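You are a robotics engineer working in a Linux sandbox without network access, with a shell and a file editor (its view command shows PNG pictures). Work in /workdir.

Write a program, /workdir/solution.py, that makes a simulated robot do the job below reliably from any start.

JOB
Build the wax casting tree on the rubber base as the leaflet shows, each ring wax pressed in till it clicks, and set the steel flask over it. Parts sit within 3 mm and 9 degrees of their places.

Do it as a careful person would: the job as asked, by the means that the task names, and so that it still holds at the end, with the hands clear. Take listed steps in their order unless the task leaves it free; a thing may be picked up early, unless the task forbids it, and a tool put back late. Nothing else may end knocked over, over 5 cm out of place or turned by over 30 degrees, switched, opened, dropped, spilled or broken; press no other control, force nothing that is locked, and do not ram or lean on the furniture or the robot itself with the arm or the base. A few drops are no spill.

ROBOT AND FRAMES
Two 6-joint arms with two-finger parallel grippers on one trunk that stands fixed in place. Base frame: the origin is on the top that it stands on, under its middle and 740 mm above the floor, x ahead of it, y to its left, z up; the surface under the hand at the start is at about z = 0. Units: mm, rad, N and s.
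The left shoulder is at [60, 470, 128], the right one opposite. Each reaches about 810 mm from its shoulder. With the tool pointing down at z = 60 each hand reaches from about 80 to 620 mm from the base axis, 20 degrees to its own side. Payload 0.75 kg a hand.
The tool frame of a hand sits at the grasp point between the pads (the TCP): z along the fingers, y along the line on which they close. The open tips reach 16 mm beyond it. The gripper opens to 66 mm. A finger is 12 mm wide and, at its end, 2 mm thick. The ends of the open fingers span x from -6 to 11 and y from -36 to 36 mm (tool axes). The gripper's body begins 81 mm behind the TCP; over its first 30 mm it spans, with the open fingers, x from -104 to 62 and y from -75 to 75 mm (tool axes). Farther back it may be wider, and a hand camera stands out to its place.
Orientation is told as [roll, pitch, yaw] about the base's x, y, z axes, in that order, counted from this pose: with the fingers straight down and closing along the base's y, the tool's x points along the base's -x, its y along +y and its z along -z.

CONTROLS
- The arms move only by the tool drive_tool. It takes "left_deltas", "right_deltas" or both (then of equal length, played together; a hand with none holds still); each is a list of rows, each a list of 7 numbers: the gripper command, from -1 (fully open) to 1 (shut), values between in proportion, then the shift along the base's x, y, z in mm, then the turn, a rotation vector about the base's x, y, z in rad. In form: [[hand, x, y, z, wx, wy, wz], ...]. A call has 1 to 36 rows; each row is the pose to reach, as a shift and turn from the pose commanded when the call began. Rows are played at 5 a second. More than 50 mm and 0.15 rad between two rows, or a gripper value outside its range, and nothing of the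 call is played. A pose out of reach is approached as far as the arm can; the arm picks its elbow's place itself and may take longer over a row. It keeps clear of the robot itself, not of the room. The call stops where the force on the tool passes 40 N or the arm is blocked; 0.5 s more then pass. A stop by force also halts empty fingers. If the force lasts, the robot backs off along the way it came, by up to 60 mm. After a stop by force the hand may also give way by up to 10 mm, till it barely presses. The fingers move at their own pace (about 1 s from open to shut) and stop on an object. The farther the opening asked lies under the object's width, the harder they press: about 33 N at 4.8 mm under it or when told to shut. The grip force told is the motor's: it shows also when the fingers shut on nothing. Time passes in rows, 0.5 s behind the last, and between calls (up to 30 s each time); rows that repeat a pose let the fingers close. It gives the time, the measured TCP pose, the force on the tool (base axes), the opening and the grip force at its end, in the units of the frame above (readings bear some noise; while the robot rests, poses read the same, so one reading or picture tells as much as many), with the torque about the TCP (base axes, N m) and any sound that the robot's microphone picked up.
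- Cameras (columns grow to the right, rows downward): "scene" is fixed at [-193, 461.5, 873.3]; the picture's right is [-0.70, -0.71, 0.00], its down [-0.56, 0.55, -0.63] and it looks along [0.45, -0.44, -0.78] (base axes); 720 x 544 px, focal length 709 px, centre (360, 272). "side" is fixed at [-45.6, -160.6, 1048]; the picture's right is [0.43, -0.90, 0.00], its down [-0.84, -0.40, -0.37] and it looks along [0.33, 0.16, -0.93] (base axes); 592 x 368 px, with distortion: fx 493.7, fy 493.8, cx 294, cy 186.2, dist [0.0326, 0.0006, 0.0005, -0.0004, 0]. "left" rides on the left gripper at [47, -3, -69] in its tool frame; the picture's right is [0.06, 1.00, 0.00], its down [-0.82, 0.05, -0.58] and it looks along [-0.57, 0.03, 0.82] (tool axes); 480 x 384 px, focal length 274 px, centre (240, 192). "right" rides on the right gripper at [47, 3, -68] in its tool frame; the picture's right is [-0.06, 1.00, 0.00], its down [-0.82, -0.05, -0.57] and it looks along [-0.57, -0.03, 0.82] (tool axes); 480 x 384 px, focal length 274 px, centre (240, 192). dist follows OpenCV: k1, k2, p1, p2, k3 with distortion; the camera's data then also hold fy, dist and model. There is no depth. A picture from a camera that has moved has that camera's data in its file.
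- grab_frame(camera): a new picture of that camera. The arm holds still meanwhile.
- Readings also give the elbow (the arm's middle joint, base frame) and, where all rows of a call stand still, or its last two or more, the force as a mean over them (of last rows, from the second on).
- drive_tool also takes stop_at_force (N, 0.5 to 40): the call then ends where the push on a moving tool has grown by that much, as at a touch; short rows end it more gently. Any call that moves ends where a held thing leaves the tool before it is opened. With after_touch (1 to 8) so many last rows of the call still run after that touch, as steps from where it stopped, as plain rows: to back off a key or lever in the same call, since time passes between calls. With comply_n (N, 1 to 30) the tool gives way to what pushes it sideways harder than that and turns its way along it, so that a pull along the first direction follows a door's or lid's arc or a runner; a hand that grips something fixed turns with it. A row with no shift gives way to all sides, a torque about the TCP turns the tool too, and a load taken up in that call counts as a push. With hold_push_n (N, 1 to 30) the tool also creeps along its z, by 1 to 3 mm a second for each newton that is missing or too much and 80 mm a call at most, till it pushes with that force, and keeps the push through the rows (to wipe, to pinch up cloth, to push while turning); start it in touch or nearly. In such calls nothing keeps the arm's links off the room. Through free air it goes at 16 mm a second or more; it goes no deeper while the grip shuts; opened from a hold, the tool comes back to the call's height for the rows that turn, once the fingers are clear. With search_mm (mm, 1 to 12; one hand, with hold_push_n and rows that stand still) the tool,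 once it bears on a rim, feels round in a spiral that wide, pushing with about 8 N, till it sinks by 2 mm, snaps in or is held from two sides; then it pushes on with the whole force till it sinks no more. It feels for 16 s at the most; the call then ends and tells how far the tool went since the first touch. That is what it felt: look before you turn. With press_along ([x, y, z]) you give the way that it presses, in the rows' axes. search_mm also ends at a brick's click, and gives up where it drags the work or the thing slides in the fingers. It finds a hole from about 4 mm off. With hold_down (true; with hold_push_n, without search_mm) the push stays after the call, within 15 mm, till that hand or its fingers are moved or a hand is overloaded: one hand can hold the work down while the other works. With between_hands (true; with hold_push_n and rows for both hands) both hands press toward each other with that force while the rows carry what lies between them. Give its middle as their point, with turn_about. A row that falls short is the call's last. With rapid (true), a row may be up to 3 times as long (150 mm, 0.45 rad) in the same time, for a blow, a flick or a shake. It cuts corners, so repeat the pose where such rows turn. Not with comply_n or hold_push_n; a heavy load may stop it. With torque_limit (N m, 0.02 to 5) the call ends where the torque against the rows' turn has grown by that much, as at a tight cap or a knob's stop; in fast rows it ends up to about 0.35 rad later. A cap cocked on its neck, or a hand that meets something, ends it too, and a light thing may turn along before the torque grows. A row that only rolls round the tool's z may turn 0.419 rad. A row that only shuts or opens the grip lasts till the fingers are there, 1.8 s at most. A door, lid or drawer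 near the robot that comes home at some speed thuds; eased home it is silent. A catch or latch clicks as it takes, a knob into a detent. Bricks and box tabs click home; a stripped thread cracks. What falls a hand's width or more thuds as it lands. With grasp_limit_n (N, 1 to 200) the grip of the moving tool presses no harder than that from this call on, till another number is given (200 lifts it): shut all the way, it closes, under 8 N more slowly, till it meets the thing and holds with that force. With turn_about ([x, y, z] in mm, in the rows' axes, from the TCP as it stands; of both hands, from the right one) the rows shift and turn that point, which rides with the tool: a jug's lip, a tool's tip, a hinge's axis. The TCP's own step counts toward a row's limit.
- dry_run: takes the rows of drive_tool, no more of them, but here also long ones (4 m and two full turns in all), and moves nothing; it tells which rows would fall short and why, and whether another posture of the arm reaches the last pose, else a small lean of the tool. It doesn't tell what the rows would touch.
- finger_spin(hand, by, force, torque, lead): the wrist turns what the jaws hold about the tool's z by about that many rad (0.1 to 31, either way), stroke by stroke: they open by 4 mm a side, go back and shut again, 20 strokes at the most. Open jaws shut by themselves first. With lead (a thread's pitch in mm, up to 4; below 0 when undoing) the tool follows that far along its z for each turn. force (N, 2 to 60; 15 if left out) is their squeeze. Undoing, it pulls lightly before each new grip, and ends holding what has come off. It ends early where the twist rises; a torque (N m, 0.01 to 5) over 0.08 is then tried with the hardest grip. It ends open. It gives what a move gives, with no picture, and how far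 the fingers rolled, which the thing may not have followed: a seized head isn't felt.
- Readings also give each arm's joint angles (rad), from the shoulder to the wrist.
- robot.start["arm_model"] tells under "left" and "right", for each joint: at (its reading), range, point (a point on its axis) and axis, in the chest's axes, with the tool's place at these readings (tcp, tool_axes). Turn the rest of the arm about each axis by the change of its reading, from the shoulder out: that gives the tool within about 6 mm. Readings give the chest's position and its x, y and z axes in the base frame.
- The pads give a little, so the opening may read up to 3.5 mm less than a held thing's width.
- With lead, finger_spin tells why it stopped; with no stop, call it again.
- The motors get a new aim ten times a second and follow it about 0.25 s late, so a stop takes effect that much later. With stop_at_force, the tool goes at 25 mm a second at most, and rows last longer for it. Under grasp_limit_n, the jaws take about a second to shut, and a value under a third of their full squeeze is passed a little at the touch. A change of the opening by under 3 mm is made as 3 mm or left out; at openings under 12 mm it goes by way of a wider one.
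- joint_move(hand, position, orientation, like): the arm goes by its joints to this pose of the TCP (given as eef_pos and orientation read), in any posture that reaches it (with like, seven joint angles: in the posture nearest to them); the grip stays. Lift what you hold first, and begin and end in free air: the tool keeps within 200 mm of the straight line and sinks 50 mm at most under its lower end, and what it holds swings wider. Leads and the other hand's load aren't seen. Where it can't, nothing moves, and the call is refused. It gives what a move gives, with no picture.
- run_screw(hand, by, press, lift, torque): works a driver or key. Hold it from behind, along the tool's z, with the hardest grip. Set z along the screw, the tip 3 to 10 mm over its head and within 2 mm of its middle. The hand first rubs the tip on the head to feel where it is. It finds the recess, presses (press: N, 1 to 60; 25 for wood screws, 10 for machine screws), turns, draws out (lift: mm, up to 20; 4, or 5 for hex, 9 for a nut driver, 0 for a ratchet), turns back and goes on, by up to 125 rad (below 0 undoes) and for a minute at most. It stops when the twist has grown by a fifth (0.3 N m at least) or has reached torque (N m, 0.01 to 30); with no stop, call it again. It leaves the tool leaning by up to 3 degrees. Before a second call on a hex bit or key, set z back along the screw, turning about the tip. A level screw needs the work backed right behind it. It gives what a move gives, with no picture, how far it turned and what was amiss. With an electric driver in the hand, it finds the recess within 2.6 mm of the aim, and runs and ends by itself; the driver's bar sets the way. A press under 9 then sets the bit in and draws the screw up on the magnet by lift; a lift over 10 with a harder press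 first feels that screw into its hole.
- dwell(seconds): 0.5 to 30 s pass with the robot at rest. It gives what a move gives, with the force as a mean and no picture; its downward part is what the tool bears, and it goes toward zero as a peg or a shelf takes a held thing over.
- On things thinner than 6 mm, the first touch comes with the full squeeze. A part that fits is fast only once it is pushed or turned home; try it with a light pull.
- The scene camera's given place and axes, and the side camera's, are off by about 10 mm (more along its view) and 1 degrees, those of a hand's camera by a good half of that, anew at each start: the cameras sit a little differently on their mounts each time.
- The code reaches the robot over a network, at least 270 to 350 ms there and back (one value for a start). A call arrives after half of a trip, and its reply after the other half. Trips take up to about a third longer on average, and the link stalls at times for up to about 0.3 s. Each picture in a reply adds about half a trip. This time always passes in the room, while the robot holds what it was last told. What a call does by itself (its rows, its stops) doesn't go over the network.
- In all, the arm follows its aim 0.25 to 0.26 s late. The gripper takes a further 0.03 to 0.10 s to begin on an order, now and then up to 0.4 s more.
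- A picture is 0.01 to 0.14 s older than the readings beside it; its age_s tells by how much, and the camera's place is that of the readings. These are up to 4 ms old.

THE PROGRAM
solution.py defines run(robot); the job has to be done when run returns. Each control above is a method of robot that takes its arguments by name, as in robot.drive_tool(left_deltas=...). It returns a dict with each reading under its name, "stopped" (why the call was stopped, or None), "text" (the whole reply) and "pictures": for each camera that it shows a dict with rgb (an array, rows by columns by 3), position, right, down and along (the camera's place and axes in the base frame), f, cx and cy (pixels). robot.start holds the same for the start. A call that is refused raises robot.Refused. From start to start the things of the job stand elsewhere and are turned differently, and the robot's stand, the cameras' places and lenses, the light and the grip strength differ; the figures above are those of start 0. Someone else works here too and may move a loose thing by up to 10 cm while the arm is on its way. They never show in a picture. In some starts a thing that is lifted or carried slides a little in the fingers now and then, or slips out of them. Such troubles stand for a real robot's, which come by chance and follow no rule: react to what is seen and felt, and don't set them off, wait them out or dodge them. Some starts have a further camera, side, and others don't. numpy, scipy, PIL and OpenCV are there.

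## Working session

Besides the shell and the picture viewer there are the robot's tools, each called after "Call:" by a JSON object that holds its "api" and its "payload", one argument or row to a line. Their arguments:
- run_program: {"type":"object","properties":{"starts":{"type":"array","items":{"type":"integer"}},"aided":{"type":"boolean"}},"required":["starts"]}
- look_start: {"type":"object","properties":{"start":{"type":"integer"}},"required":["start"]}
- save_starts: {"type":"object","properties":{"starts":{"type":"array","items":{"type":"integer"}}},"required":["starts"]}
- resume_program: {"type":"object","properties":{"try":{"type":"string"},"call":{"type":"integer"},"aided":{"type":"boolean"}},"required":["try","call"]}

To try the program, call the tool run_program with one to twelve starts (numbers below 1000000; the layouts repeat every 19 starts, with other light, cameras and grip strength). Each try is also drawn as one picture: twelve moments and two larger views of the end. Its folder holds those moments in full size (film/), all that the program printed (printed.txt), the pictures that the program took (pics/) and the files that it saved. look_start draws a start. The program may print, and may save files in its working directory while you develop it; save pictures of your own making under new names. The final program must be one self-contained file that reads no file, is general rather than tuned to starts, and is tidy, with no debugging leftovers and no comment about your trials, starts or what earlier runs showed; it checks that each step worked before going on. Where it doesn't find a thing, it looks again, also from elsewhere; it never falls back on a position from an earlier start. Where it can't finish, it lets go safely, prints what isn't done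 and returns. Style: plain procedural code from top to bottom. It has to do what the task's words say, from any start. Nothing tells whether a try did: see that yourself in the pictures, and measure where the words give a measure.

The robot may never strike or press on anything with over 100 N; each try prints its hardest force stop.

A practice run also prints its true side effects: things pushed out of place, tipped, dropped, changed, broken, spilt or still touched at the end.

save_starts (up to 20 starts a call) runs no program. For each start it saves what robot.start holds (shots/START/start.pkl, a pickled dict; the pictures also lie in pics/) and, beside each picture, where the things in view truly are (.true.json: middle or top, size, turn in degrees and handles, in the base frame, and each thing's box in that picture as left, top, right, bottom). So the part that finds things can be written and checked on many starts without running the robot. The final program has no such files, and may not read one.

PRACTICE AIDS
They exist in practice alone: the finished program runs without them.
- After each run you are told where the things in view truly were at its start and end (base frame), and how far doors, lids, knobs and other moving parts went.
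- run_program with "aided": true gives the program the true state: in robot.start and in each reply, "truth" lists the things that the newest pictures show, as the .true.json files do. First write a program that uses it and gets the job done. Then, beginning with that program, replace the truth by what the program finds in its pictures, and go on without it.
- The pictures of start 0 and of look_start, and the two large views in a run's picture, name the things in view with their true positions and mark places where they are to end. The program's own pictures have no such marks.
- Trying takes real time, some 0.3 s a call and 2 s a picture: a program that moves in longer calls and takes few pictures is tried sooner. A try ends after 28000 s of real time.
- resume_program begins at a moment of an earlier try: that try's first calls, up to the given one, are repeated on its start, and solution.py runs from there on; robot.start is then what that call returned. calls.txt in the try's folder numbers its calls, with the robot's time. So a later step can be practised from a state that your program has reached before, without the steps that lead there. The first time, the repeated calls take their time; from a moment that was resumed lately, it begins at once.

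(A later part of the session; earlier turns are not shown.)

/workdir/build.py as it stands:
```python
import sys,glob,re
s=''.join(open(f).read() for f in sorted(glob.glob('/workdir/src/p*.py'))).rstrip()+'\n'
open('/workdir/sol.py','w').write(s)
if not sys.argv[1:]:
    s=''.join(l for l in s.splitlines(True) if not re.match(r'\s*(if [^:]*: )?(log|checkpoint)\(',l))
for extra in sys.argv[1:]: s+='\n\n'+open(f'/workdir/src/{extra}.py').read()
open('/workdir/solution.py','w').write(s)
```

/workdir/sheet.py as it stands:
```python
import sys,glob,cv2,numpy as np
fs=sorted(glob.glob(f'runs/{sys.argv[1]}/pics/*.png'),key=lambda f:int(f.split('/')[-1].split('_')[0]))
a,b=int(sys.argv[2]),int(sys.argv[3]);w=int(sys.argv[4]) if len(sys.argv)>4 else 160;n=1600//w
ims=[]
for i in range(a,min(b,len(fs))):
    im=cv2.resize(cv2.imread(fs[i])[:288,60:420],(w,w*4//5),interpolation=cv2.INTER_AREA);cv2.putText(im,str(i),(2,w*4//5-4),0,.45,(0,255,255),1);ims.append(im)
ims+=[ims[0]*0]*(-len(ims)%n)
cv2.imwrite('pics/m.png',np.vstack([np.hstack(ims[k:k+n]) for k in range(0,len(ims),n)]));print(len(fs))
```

View /workdir/pics/m.png

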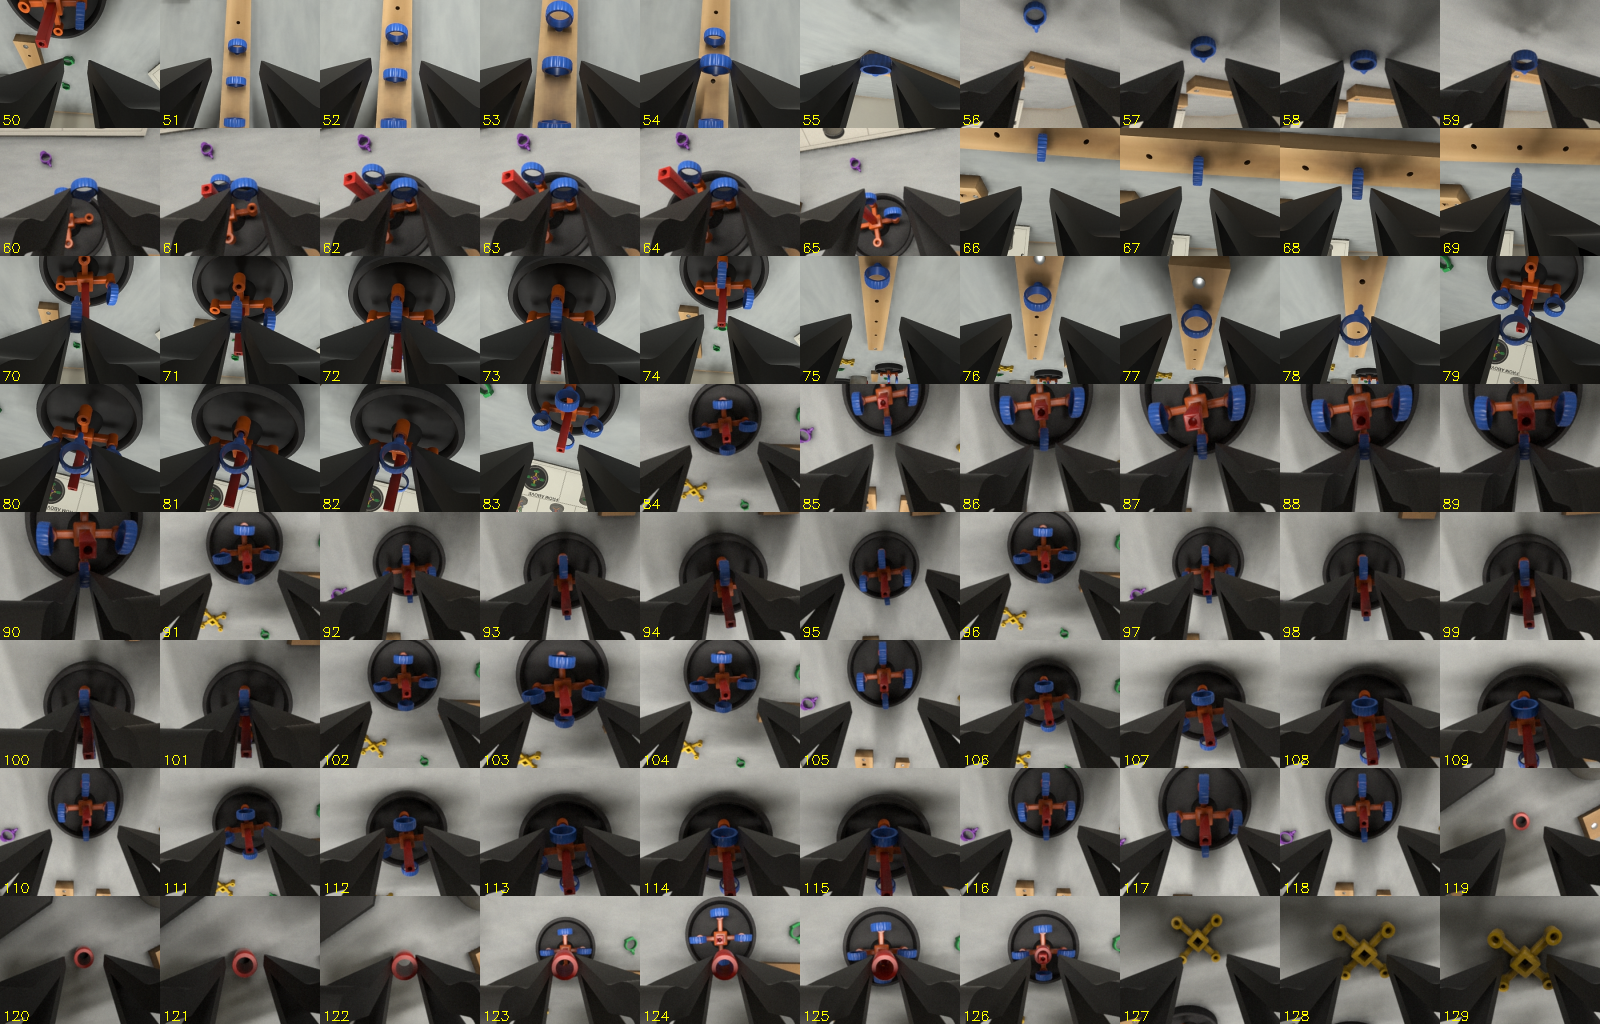

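```bash
cd /workdir && ./py sheet.py 056_start191 128 198 && cp pics/m.png pics/m1.png && ./py sheet.py 056_start188 28 48 && cp pics/m.png pics/m2.png && ./py sheet.py 056_start194 28 48 && ./py -c "
import cv2,numpy as np
cv2.imwrite('pics/m2.png',np.vstack([cv2.imread('pics/m2.png'),cv2.imread('pics/m.png')]))"
```

```text
221
243
216
```

View /workdir/pics/m1.png

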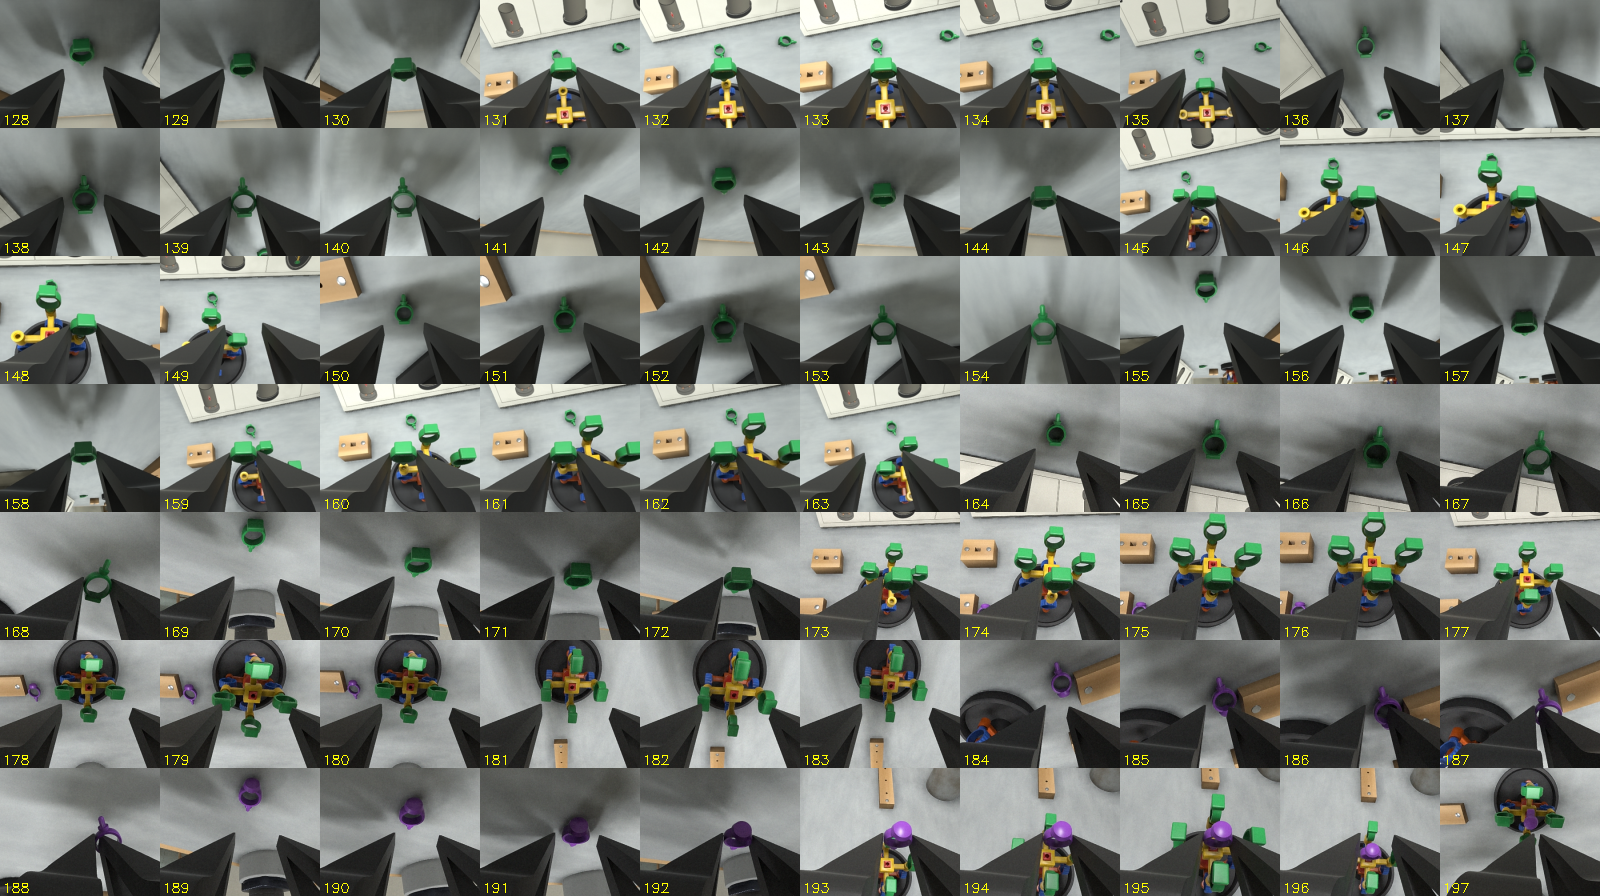

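View /workdir/pics/m2.png

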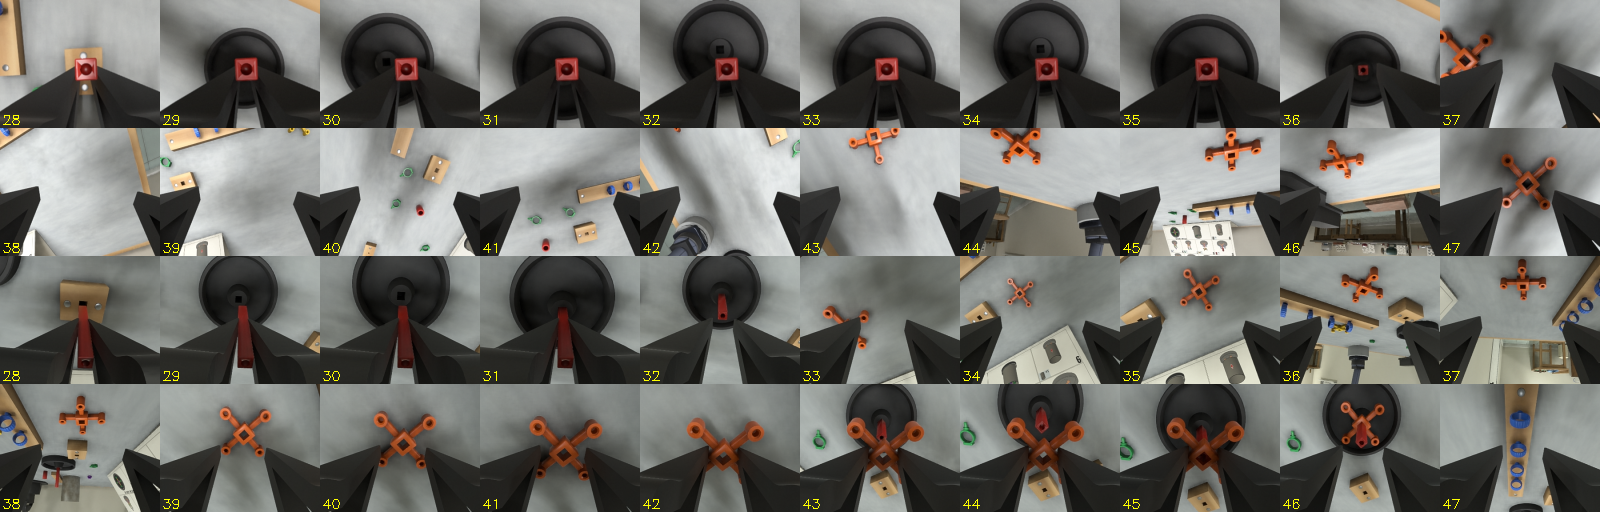

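```bash
cd /workdir && ./py sheet.py 056_start191 110 130 && cp pics/m.png pics/m1.png && ./py sheet.py 056_start189 190 210 && ./py -c "
import cv2,numpy as np
cv2.imwrite('pics/m2.png',np.vstack([cv2.imread('pics/m1.png'),cv2.imread('pics/m.png')]))"
```

```text
221
216
```

View /workdir/pics/m2.png

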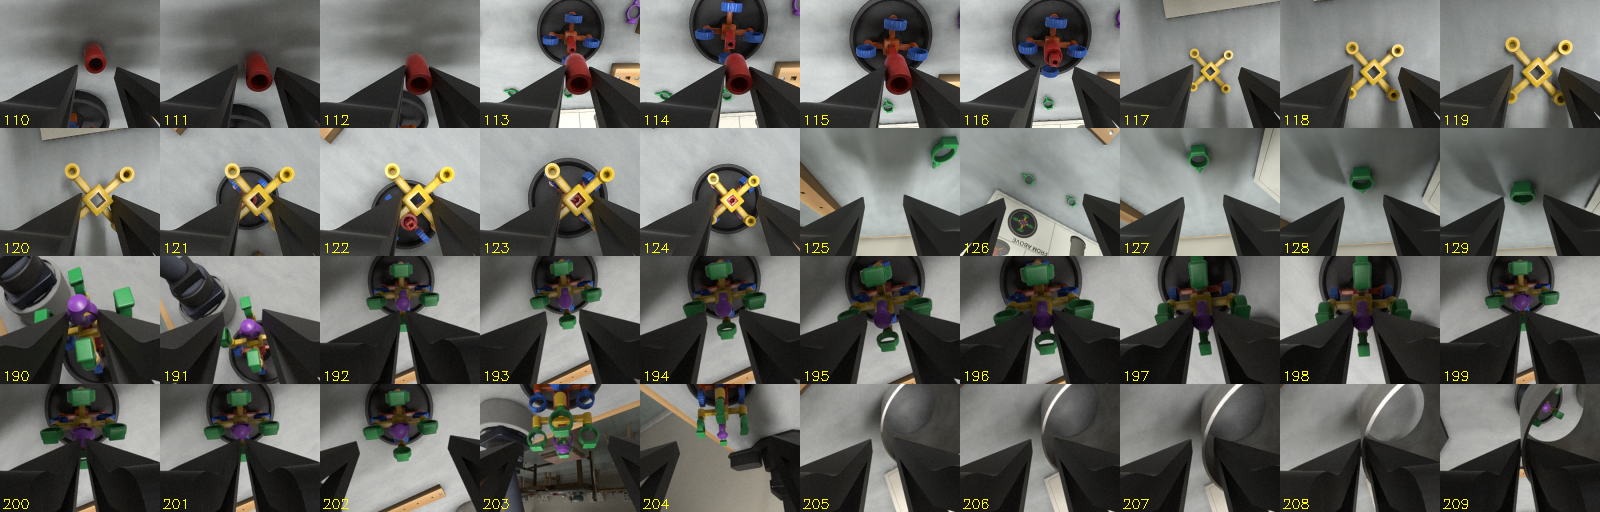

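Call:
{"api": "run_program", "payload": {
  "starts": [195,196,197,198,199,200,201,202,203,204]
}}

```text
start 195: the program ran to its end; ended at 1402 s after 665 calls; force stops 0; side effects: none; picture: runs/057_start195/film.png
truly, at the start (base frame, mm): rubber sprue base middle [332.0, 8.0, 11.0], turned -40.0 degrees; red sprue rod middle [360.0, 120.0, 42.0], turned -90.0 degrees; orange wax runner middle [386.0, 211.0, 6.0], turned -75.0 degrees; red wax spacer middle [148.0, 9.0, 17.0], turned 3.0 degrees; yellow wax runner middle [430.0, 431.0, 6.0], turned -60.0 degrees; steel casting flask middle [341.0, -218.0, 60.0], turned 92.0 degrees; blue ring wax middle [270.0, 310.0, 25.0], turned 0.0 degrees; blue ring wax middle [270.0, 270.0, 25.0], turned 0.0 degrees; blue ring wax middle [270.0, 230.0, 25.0], turned 0.0 degrees; blue ring wax middle [270.0, 190.0, 25.0], turned 0.0 degrees; green ring wax middle [350.0, -387.0, 4.0], turned 22.0 degrees; green ring wax middle [458.0, -106.0, 4.0], turned 68.0 degrees; green ring wax middle [467.0, -221.0, 4.0], turned 59.0 degrees; green ring wax middle [527.0, -267.0, 4.0], turned 118.0 degrees; purple ring wax middle [301.0, -428.0, 5.0], turned 177.0 degrees; casting leaflet middle [604.0, 32.0, 133.0], turned -92.0 degrees
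truly, at the end (base frame, mm): rubber sprue base middle [344.0, 20.0, 11.0], turned -53.0 degrees; red sprue rod middle [344.0, 20.0, 44.0], turned -49.0 degrees; orange wax runner middle [344.0, 20.0, 28.0], turned 46.0 degrees; red wax spacer middle [148.0, 9.0, 17.0], turned 2.0 degrees; yellow wax runner middle [430.0, 431.0, 6.0], turned -60.0 degrees; steel casting flask middle [341.0, -218.0, 60.0], turned 92.0 degrees; blue ring wax middle [64.0, -4.0, 4.0], turned -74.0 degrees; blue ring wax middle [363.0, 1.0, 44.0], turned -111.0 degrees; blue ring wax middle [324.0, 0.0, 43.0], turned 50.0 degrees; blue ring wax middle [363.0, 39.0, 43.0], turned -135.0 degrees; green ring wax middle [350.0, -387.0, 4.0], turned 22.0 degrees; green ring wax middle [458.0, -106.0, 4.0], turned 68.0 degrees; green ring wax middle [467.0, -221.0, 4.0], turned 59.0 degrees; green ring wax middle [527.0, -267.0, 4.0], turned 118.0 degrees; purple ring wax middle [301.0, -428.0, 5.0], turned 177.0 degrees
Setback: the blue ring does not show where it was.
Setback: the blue ring does not show where it was.
Setback: the blue ring does not show where it was.
Setback: the blue ring does not show where it was.
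Setback: neither arm can bring the blue ring to its place.
Setback: neither arm can bring the blue ring to its place.
Setback: neither arm can bring the blue ring to its place.
Setback: neither arm can bring the blue ring to its place.
Setback: neither arm can bring the blue ring to its place.
Setback: neither arm can bring the blue ring to its place.
Setback: neither arm can bring the blue ring to its place.
Not done; still to be seated: 1 steel flask, 1 red spacer, 1 yellow runner, 2 blue ring, 4 green ring, 1 purple ring.

start 196: the program ran to its end; ended at 1286 s after 665 calls; force stops 0; side effects: none; picture: runs/057_start196/film.png
truly, at the start (base frame, mm): rubber sprue base middle [291.0, -3.0, 11.0], turned 3.0 degrees; red sprue rod middle [360.0, 120.0, 42.0], turned -90.0 degrees; orange wax runner middle [440.0, 200.0, 6.0], turned 83.0 degrees; red wax spacer middle [484.0, 13.0, 17.0], turned 120.0 degrees; yellow wax runner middle [361.0, 377.0, 6.0], turned 97.0 degrees; steel casting flask middle [382.0, -181.0, 60.0], turned 16.0 degrees; blue ring wax middle [270.0, 310.0, 25.0], turned 0.0 degrees; blue ring wax middle [270.0, 270.0, 25.0], turned 0.0 degrees; blue ring wax middle [270.0, 230.0, 25.0], turned 0.0 degrees; blue ring wax middle [270.0, 190.0, 25.0], turned 0.0 degrees; green ring wax middle [344.0, -296.0, 4.0], turned -146.0 degrees; green ring wax middle [134.0, -140.0, 4.0], turned 102.0 degrees; green ring wax middle [239.0, -418.0, 4.0], turned -171.0 degrees; green ring wax middle [466.0, -250.0, 4.0], turned 11.0 degrees; purple ring wax middle [173.0, -282.0, 5.0], turned 33.0 degrees; casting leaflet middle [623.0, 72.0, 133.0], turned -89.0 degrees
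truly, at the end (base frame, mm): rubber sprue base middle [291.0, -2.0, 11.0], turned 3.0 degrees; red sprue rod middle [291.0, -2.0, 44.0], turned -178.0 degrees; orange wax runner middle [292.0, -2.0, 28.0], turned -88.0 degrees; red wax spacer middle [292.0, -1.0, 51.0], turned 147.0 degrees; yellow wax runner middle [292.0, -1.0, 74.0], turned -88.0 degrees; steel casting flask middle [291.0, -2.0, 66.0], turned 49.0 degrees; blue ring wax middle [264.0, -3.0, 43.0], turned 93.0 degrees; blue ring wax middle [291.0, 26.0, 43.0], turned -88.0 degrees; blue ring wax middle [293.0, -29.0, 43.0], turned 93.0 degrees; blue ring wax middle [319.0, -1.0, 43.0], turned -88.0 degrees; green ring wax middle [264.0, -2.0, 89.0], turned 89.0 degrees; green ring wax middle [293.0, -29.0, 89.0], turned 93.0 degrees; green ring wax middle [290.0, 26.0, 89.0], turned 93.0 degrees; green ring wax middle [319.0, 0.0, 89.0], turned 94.0 degrees; purple ring wax middle [291.0, -2.0, 93.0], turned -85.0 degrees
Setback: the blue ring does not show where it was.
The tree stands in its flask.

start 197: the program ran to its end; ended at 1638 s after 877 calls; force stops 0; side effects: none; picture: runs/057_start197/film.png
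truly, at the start (base frame, mm): rubber sprue base middle [288.0, 36.0, 11.0], turned 93.0 degrees; red sprue rod middle [360.0, 120.0, 42.0], turned -90.0 degrees; orange wax runner middle [347.0, 263.0, 6.0], turned -83.0 degrees; red wax spacer middle [364.0, -229.0, 17.0], turned 88.0 degrees; yellow wax runner middle [344.0, 358.0, 6.0], turned 106.0 degrees; steel casting flask middle [417.0, -138.0, 60.0], turned -56.0 degrees; blue ring wax middle [270.0, 310.0, 25.0], turned 0.0 degrees; blue ring wax middle [270.0, 270.0, 25.0], turned 0.0 degrees; blue ring wax middle [270.0, 230.0, 25.0], turned 0.0 degrees; blue ring wax middle [270.0, 190.0, 25.0], turned 0.0 degrees; green ring wax middle [411.0, -358.0, 4.0], turned -42.0 degrees; green ring wax middle [188.0, -21.0, 4.0], turned -5.0 degrees; green ring wax middle [437.0, -290.0, 4.0], turned -4.0 degrees; green ring wax middle [242.0, -420.0, 4.0], turned 19.0 degrees; purple ring wax middle [309.0, -141.0, 5.0], turned -160.0 degrees; casting leaflet middle [601.0, -13.0, 133.0], turned -89.0 degrees
truly, at the end (base frame, mm): rubber sprue base middle [288.0, 35.0, 11.0], turned 93.0 degrees; red sprue rod middle [289.0, 34.0, 44.0], turned 93.0 degrees; orange wax runner middle [288.0, 34.0, 28.0], turned -87.0 degrees; red wax spacer middle [289.0, 34.0, 51.0], turned -49.0 degrees; yellow wax runner middle [289.0, 34.0, 74.0], turned -177.0 degrees; steel casting flask middle [289.0, 34.0, 66.0], turned -52.0 degrees; blue ring wax middle [261.0, 33.0, 43.0], turned 90.0 degrees; blue ring wax middle [287.0, 62.0, 43.0], turned -88.0 degrees; blue ring wax middle [290.0, 7.0, 43.0], turned 91.0 degrees; blue ring wax middle [316.0, 36.0, 43.0], turned -88.0 degrees; green ring wax middle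 [290.0, 7.0, 89.0], turned 92.0 degrees; green ring wax middle [261.0, 33.0, 89.0], turned 93.0 degrees; green ring wax middle [316.0, 36.0, 89.0], turned 92.0 degrees; green ring wax middle [287.0, 62.0, 89.0], turned 91.0 degrees; purple ring wax middle [289.0, 34.0, 93.0], turned 95.0 degrees
The tree stands in its flask.

start 198: the program ran to its end; ended at 1626 s after 810 calls; force stops 0; side effects: none; picture: runs/057_start198/film.png
truly, at the start (base frame, mm): rubber sprue base middle [144.0, -42.0, 11.0], turned 70.0 degrees; red sprue rod middle [260.0, 120.0, 42.0], turned -90.0 degrees; orange wax runner middle [118.0, 102.0, 6.0], turned 103.0 degrees; red wax spacer middle [237.0, -233.0, 17.0], turned 73.0 degrees; yellow wax runner middle [458.0, 329.0, 6.0], turned 65.0 degrees; steel casting flask middle [284.0, -135.0, 60.0], turned -71.0 degrees; blue ring wax middle [170.0, 310.0, 25.0], turned 0.0 degrees; blue ring wax middle [170.0, 270.0, 25.0], turned 0.0 degrees; blue ring wax middle [170.0, 230.0, 25.0], turned 0.0 degrees; blue ring wax middle [170.0, 190.0, 25.0], turned 0.0 degrees; green ring wax middle [43.0, -216.0, 4.0], turned -161.0 degrees; green ring wax middle [264.0, -6.0, 4.0], turned 29.0 degrees; green ring wax middle [228.0, 73.0, 4.0], turned 108.0 degrees; green ring wax middle [244.0, -341.0, 4.0], turned 14.0 degrees; purple ring wax middle [278.0, 160.0, 5.0], turned 102.0 degrees; casting leaflet middle [481.0, -91.0, 133.0], turned -90.0 degrees
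truly, at the end (base frame, mm): rubber sprue base middle [144.0, -42.0, 11.0], turned 70.0 degrees; red sprue rod middle [144.0, -42.0, 44.0], turned -108.0 degrees; orange wax runner middle [144.0, -42.0, 28.0], turned 72.0 degrees; red wax spacer middle [145.0, -42.0, 51.0], turned -20.0 degrees; yellow wax runner middle [144.0, -42.0, 74.0], turned -18.0 degrees; steel casting flask middle [144.0, -42.0, 66.0], turned -150.0 degrees; blue ring wax middle [153.0, -15.0, 43.0], turned 163.0 degrees; blue ring wax middle [170.0, -50.0, 43.0], turned -19.0 degrees; blue ring wax middle [118.0, -33.0, 43.0], turned -17.0 degrees; green ring wax middle [136.0, -68.0, 89.0], turned -17.0 degrees; green ring wax middle [118.0, -33.0, 89.0], turned -20.0 degrees; green ring wax middle [153.0, -15.0, 89.0], turned -19.0 degrees; green ring wax middle [170.0, -50.0, 89.0], turned -21.0 degrees; purple ring wax middle [144.0, -41.0, 93.0], turned 158.0 degrees; casting leaflet middle [481.0, -91.0, 133.0], turned -90.0 degrees
The tree stands in its flask.

start 199: the program ran to its end; ended at 1480 s after 757 calls; force stops 0; side effects: none; picture: runs/057_start199/film.png
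truly, at the start (base frame, mm): rubber sprue base middle [213.0, 15.0, 11.0], turned -101.0 degrees; red sprue rod middle [360.0, 120.0, 42.0], turned -90.0 degrees; orange wax runner middle [429.0, 319.0, 6.0], turned -30.0 degrees; red wax spacer middle [371.0, -35.0, 17.0], turned 88.0 degrees; yellow wax runner middle [173.0, 368.0, 6.0], turned -79.0 degrees; steel casting flask middle [331.0, -206.0, 60.0], turned -77.0 degrees; blue ring wax middle [270.0, 310.0, 25.0], turned 0.0 degrees; blue ring wax middle [270.0, 270.0, 25.0], turned 0.0 degrees; blue ring wax middle [270.0, 230.0, 25.0], turned 0.0 degrees; blue ring wax middle [270.0, 190.0, 25.0], turned 0.0 degrees; green ring wax middle [265.0, -83.0, 4.0], turned -62.0 degrees; green ring wax middle [207.0, -271.0, 4.0], turned 158.0 degrees; green ring wax middle [311.0, -410.0, 4.0], turned -66.0 degrees; green ring wax middle [102.0, -323.0, 4.0], turned 106.0 degrees; purple ring wax middle [402.0, -309.0, 5.0], turned 169.0 degrees; casting leaflet middle [608.0, -51.0, 133.0], turned -95.0 degrees
truly, at the end (base frame, mm): rubber sprue base middle [214.0, 14.0, 11.0], turned -101.0 degrees; red sprue rod middle [214.0, 14.0, 44.0], turned -102.0 degrees; orange wax runner middle [214.0, 14.0, 28.0], turned 168.0 degrees; red wax spacer middle [214.0, 14.0, 51.0], turned -9.0 degrees; yellow wax runner middle [214.0, 14.0, 74.0], turned -12.0 degrees; steel casting flask middle [214.0, 15.0, 66.0], turned -59.0 degrees; blue ring wax middle [187.0, 20.0, 43.0], turned 79.0 degrees; blue ring wax middle [241.0, 9.0, 43.0], turned -106.0 degrees; blue ring wax middle [208.0, -13.0, 43.0], turned 78.0 degrees; blue ring wax middle [220.0, 41.0, 43.0], turned -104.0 degrees; green ring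 wax middle [187.0, 20.0, 89.0], turned -101.0 degrees; green ring wax middle [241.0, 8.0, 89.0], turned -103.0 degrees; green ring wax middle [208.0, -13.0, 89.0], turned -101.0 degrees; green ring wax middle [219.0, 41.0, 89.0], turned -105.0 degrees; purple ring wax middle [214.0, 14.0, 93.0], turned -103.0 degrees
Setback: a blue ring does not show in its seat.
The tree stands in its flask.

start 200: the program ran to its end; ended at 1247 s after 628 calls; force stops 0; side effects: none; picture: runs/057_start200/film.png
truly, at the start (base frame, mm): rubber sprue base middle [260.0, 67.0, 11.0], turned 78.0 degrees; red sprue rod middle [360.0, 120.0, 42.0], turned -90.0 degrees; orange wax runner middle [392.0, 13.0, 6.0], turned 100.0 degrees; red wax spacer middle [271.0, -460.0, 17.0], turned -15.0 degrees; yellow wax runner middle [405.0, 218.0, 6.0], turned 20.0 degrees; steel casting flask middle [377.0, -188.0, 60.0], turned -143.0 degrees; blue ring wax middle [270.0, 310.0, 25.0], turned 0.0 degrees; blue ring wax middle [270.0, 270.0, 25.0], turned 0.0 degrees; blue ring wax middle [270.0, 230.0, 25.0], turned 0.0 degrees; blue ring wax middle [270.0, 190.0, 25.0], turned 0.0 degrees; green ring wax middle [232.0, -75.0, 4.0], turned 132.0 degrees; green ring wax middle [161.0, -271.0, 4.0], turned -105.0 degrees; green ring wax middle [442.0, -313.0, 4.0], turned 132.0 degrees; green ring wax middle [171.0, -132.0, 4.0], turned 123.0 degrees; purple ring wax middle [393.0, -79.0, 5.0], turned 127.0 degrees; casting leaflet middle [576.0, 82.0, 133.0], turned -91.0 degrees
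truly, at the end (base frame, mm): rubber sprue base middle [261.0, 66.0, 11.0], turned 78.0 degrees; red sprue rod middle [261.0, 65.0, 44.0], turned 168.0 degrees; orange wax runner middle [261.0, 65.0, 28.0], turned -12.0 degrees; red wax spacer middle [261.0, 65.0, 51.0], turned 179.0 degrees; yellow wax runner middle [261.0, 65.0, 74.0], turned 168.0 degrees; steel casting flask middle [260.0, 65.0, 66.0], turned -156.0 degrees; blue ring wax middle [288.0, 60.0, 43.0], turned -101.0 degrees; blue ring wax middle [234.0, 71.0, 43.0], turned 78.0 degrees; blue ring wax middle [267.0, 92.0, 43.0], turned -101.0 degrees; blue ring wax middle [255.0, 38.0, 43.0], turned 76.0 degrees; green ring wax middle [267.0, 92.0, 89.0], turned 77.0 degrees; green ring wax middle [288.0, 60.0, 89.0], turned 75.0 degrees; green ring wax middle [234.0, 71.0, 89.0], turned 77.0 degrees; green ring wax middle [256.0, 38.0, 89.0], turned 79.0 degrees; purple ring wax middle [261.0, 65.0, 93.0], turned -102.0 degrees
The tree stands in its flask.

start 201: the program ran to its end; ended at 1267 s after 657 calls; force stops 0; side effects: none; picture: runs/057_start201/film.png
truly, at the start (base frame, mm): rubber sprue base middle [307.0, 3.0, 11.0], turned -108.0 degrees; red sprue rod middle [260.0, 120.0, 42.0], turned -90.0 degrees; orange wax runner middle [350.0, 119.0, 6.0], turned 89.0 degrees; red wax spacer middle [314.0, -196.0, 17.0], turned 164.0 degrees; yellow wax runner middle [240.0, 248.0, 6.0], turned -25.0 degrees; steel casting flask middle [73.0, -257.0, 60.0], turned 34.0 degrees; blue ring wax middle [170.0, 310.0, 25.0], turned 0.0 degrees; blue ring wax middle [170.0, 270.0, 25.0], turned 0.0 degrees; blue ring wax middle [170.0, 230.0, 25.0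], turned 0.0 degrees; blue ring wax middle [170.0, 190.0, 25.0], turned 0.0 degrees; green ring wax middle [260.0, -269.0, 4.0], turned -165.0 degrees; green ring wax middle [209.0, -261.0, 4.0], turned 151.0 degrees; green ring wax middle [122.0, 27.0, 4.0], turned 128.0 degrees; green ring wax middle [204.0, 7.0, 4.0], turned 64.0 degrees; purple ring wax middle [187.0, -391.0, 5.0], turned -63.0 degrees; casting leaflet middle [511.0, -56.0, 133.0], turned -87.0 degrees
truly, at the end (base frame, mm): rubber sprue base middle [308.0, 3.0, 11.0], turned -107.0 degrees; red sprue rod middle [308.0, 2.0, 44.0], turned 164.0 degrees; orange wax runner middle [308.0, 2.0, 28.0], turned -106.0 degrees; red wax spacer middle [308.0, 2.0, 51.0], turned 108.0 degrees; yellow wax runner middle [308.0, 2.0, 74.0], turned 164.0 degrees; steel casting flask middle [308.0, 2.0, 66.0], turned 165.0 degrees; blue ring wax middle [282.0, 10.0, 43.0], turned -104.0 degrees; blue ring wax middle [316.0, 29.0, 43.0], turned 74.0 degrees; blue ring wax middle [301.0, -24.0, 43.0], turned -108.0 degrees; blue ring wax middle [335.0, -5.0, 43.0], turned -107.0 degrees; green ring wax middle [301.0, -25.0, 89.0], turned 76.0 degrees; green ring wax middle [282.0, 9.0, 89.0], turned 74.0 degrees; green ring wax middle [335.0, -6.0, 89.0], turned 76.0 degrees; green ring wax middle [316.0, 28.0, 89.0], turned 75.0 degrees; purple ring wax middle [308.0, 2.0, 93.0], turned 74.0 degrees
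The tree stands in its flask.

start 202: the program ran to its end; ended at 1698 s after 815 calls; force stops 0; side effects: none; picture: runs/057_start202/film.png
truly, at the start (base frame, mm): rubber sprue base middle [316.0, -34.0, 11.0], turned 159.0 degrees; red sprue rod middle [360.0, 120.0, 42.0], turned -90.0 degrees; orange wax runner middle [202.0, 185.0, 6.0], turned -84.0 degrees; red wax spacer middle [209.0, -114.0, 17.0], turned -157.0 degrees; yellow wax runner middle [444.0, 362.0, 6.0], turned 11.0 degrees; steel casting flask middle [382.0, -316.0, 60.0], turned -3.0 degrees; blue ring wax middle [270.0, 310.0, 25.0], turned 0.0 degrees; blue ring wax middle [270.0, 270.0, 25.0], turned 0.0 degrees; blue ring wax middle [270.0, 230.0, 25.0], turned 0.0 degrees; blue ring wax middle [270.0, 190.0, 25.0], turned 0.0 degrees; green ring wax middle [373.0, -140.0, 4.0], turned -7.0 degrees; green ring wax middle [325.0, 70.0, 4.0], turned 57.0 degrees; green ring wax middle [309.0, -412.0, 4.0], turned -65.0 degrees; green ring wax middle [165.0, -238.0, 4.0], turned 99.0 degrees; purple ring wax middle [237.0, -419.0, 5.0], turned -44.0 degrees; casting leaflet middle [537.0, 38.0, 133.0], turned -89.0 degrees
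truly, at the end (base frame, mm): rubber sprue base middle [316.0, -34.0, 11.0], turned 159.0 degrees; red sprue rod middle [316.0, -34.0, 44.0], turned 71.0 degrees; orange wax runner middle [316.0, -34.0, 28.0], turned 160.0 degrees; red wax spacer middle [316.0, -33.0, 51.0], turned 135.0 degrees; yellow wax runner middle [316.0, -33.0, 74.0], turned 71.0 degrees; steel casting flask middle [316.0, -33.0, 66.0], turned 5.0 degrees; blue ring wax middle [307.0, -59.0, 43.0], turned 69.0 degrees; blue ring wax middle [325.0, -8.0, 43.0], turned -109.0 degrees; blue ring wax middle [342.0, -43.0, 43.0], turned -112.0 degrees; green ring wax middle [307.0, -59.0, 89.0], turned 71.0 degrees; green ring wax middle [325.0, -7.0, 89.0], turned 69.0 degrees; green ring wax middle [290.0, -24.0, 89.0], turned 66.0 degrees; green ring wax middle [342.0, -42.0, 89.0], turned 71.0 degrees; purple ring wax middle [316.0, -34.0, 93.0], turned 65.0 degrees
The tree stands in its flask.

start 203: the program ran to its end; ended at 1373 s after 689 calls; force stops 0; side effects: none; picture: runs/057_start203/film.png
truly, at the start (base frame, mm): rubber sprue base middle [242.0, 31.0, 11.0], turned -56.0 degrees; red sprue rod middle [360.0, 120.0, 42.0], turned -90.0 degrees; orange wax runner middle [384.0, -35.0, 6.0], turned -78.0 degrees; red wax spacer middle [300.0, -204.0, 17.0], turned -32.0 degrees; yellow wax runner middle [308.0, 419.0, 6.0], turned 75.0 degrees; steel casting flask middle [223.0, -437.0, 60.0], turned 34.0 degrees; blue ring wax middle [270.0, 310.0, 25.0], turned 0.0 degrees; blue ring wax middle [270.0, 270.0, 25.0], turned 0.0 degrees; blue ring wax middle [270.0, 230.0, 25.0], turned 0.0 degrees; blue ring wax middle [270.0, 190.0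, 25.0], turned 0.0 degrees; green ring wax middle [354.0, -223.0, 4.0], turned -59.0 degrees; green ring wax middle [133.0, -82.0, 4.0], turned -122.0 degrees; green ring wax middle [460.0, -226.0, 4.0], turned 109.0 degrees; green ring wax middle [441.0, -141.0, 4.0], turned -21.0 degrees; purple ring wax middle [217.0, -228.0, 5.0], turned -28.0 degrees; casting leaflet middle [605.0, -30.0, 133.0], turned -89.0 degrees
truly, at the end (base frame, mm): rubber sprue base middle [244.0, 30.0, 11.0], turned -56.0 degrees; red sprue rod middle [244.0, 30.0, 44.0], turned -56.0 degrees; orange wax runner middle [244.0, 30.0, 28.0], turned -56.0 degrees; red wax spacer middle [244.0, 30.0, 51.0], turned -173.0 degrees; yellow wax runner middle [244.0, 30.0, 74.0], turned 124.0 degrees; steel casting flask middle [244.0, 31.0, 66.0], turned -86.0 degrees; blue ring wax middle [229.0, 53.0, 43.0], turned 35.0 degrees; blue ring wax middle [260.0, 7.0, 43.0], turned -149.0 degrees; blue ring wax middle [221.0, 15.0, 43.0], turned 35.0 degrees; blue ring wax middle [267.0, 46.0, 43.0], turned -147.0 degrees; green ring wax middle [260.0, 7.0, 89.0], turned -146.0 degrees; green ring wax middle [221.0, 14.0, 89.0], turned -145.0 degrees; green ring wax middle [267.0, 45.0, 89.0], turned -148.0 degrees; green ring wax middle [229.0, 52.0, 89.0], turned -146.0 degrees; purple ring wax middle [244.0, 30.0, 93.0], turned 36.0 degrees
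The tree stands in its flask.

start 204: the program ran to its end; ended at 2002 s after 905 calls; force stops 0; side effects: none; picture: runs/057_start204/film.png
truly, at the start (base frame, mm): rubber sprue base middle [339.0, -172.0, 11.0], turned -32.0 degrees; red sprue rod middle [360.0, 120.0, 42.0], turned -90.0 degrees; orange wax runner middle [416.0, 253.0, 6.0], turned 62.0 degrees; red wax spacer middle [199.0, -89.0, 17.0], turned -25.0 degrees; yellow wax runner middle [305.0, 451.0, 6.0], turned 140.0 degrees; steel casting flask middle [408.0, -383.0, 60.0], turned -165.0 degrees; blue ring wax middle [270.0, 310.0, 25.0], turned 0.0 degrees; blue ring wax middle [270.0, 270.0, 25.0], turned 0.0 degrees; blue ring wax middle [270.0, 230.0, 25.0], turned 0.0 degrees; blue ring wax middle [270.0, 190.0, 25.0], turned 0.0 degrees; green ring wax middle [183.0, -367.0, 4.0], turned -101.0 degrees; green ring wax middle [91.0, -21.0, 4.0], turned -172.0 degrees; green ring wax middle [274.0, -27.0, 4.0], turned 114.0 degrees; green ring wax middle [168.0, -261.0, 4.0], turned 111.0 degrees; purple ring wax middle [438.0, 70.0, 5.0], turned 133.0 degrees; casting leaflet middle [601.0, 21.0, 133.0], turned -94.0 degrees
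truly, at the end (base frame, mm): rubber sprue base middle [339.0, -172.0, 11.0], turned -31.0 degrees; red sprue rod middle [339.0, -171.0, 44.0], turned 149.0 degrees; orange wax runner middle [339.0, -171.0, 28.0], turned -32.0 degrees; red wax spacer middle [339.0, -171.0, 51.0], turned -110.0 degrees; yellow wax runner middle [338.0, -170.0, 74.0], turned 59.0 degrees; steel casting flask middle [339.0, -171.0, 66.0], turned -106.0 degrees; blue ring wax middle [353.0, -148.0, 43.0], turned 56.0 degrees; blue ring wax middle [316.0, -157.0, 43.0], turned 56.0 degrees; blue ring wax middle [362.0, -185.0, 43.0], turned -123.0 degrees; blue ring wax middle [325.0, -194.0, 43.0], turned -123.0 degrees; green ring wax middle [315.0, -156.0, 89.0], turned 57.0 degrees; green ring wax middle [353.0, -147.0, 89.0], turned 59.0 degrees; green ring wax middle [324.0, -194.0, 89.0], turned 57.0 degrees; green ring wax middle [362.0, -185.0, 89.0], turned 58.0 degrees; purple ring wax middle [338.0, -170.0, 93.0], turned 59.0 degrees
The tree stands in its flask.
```

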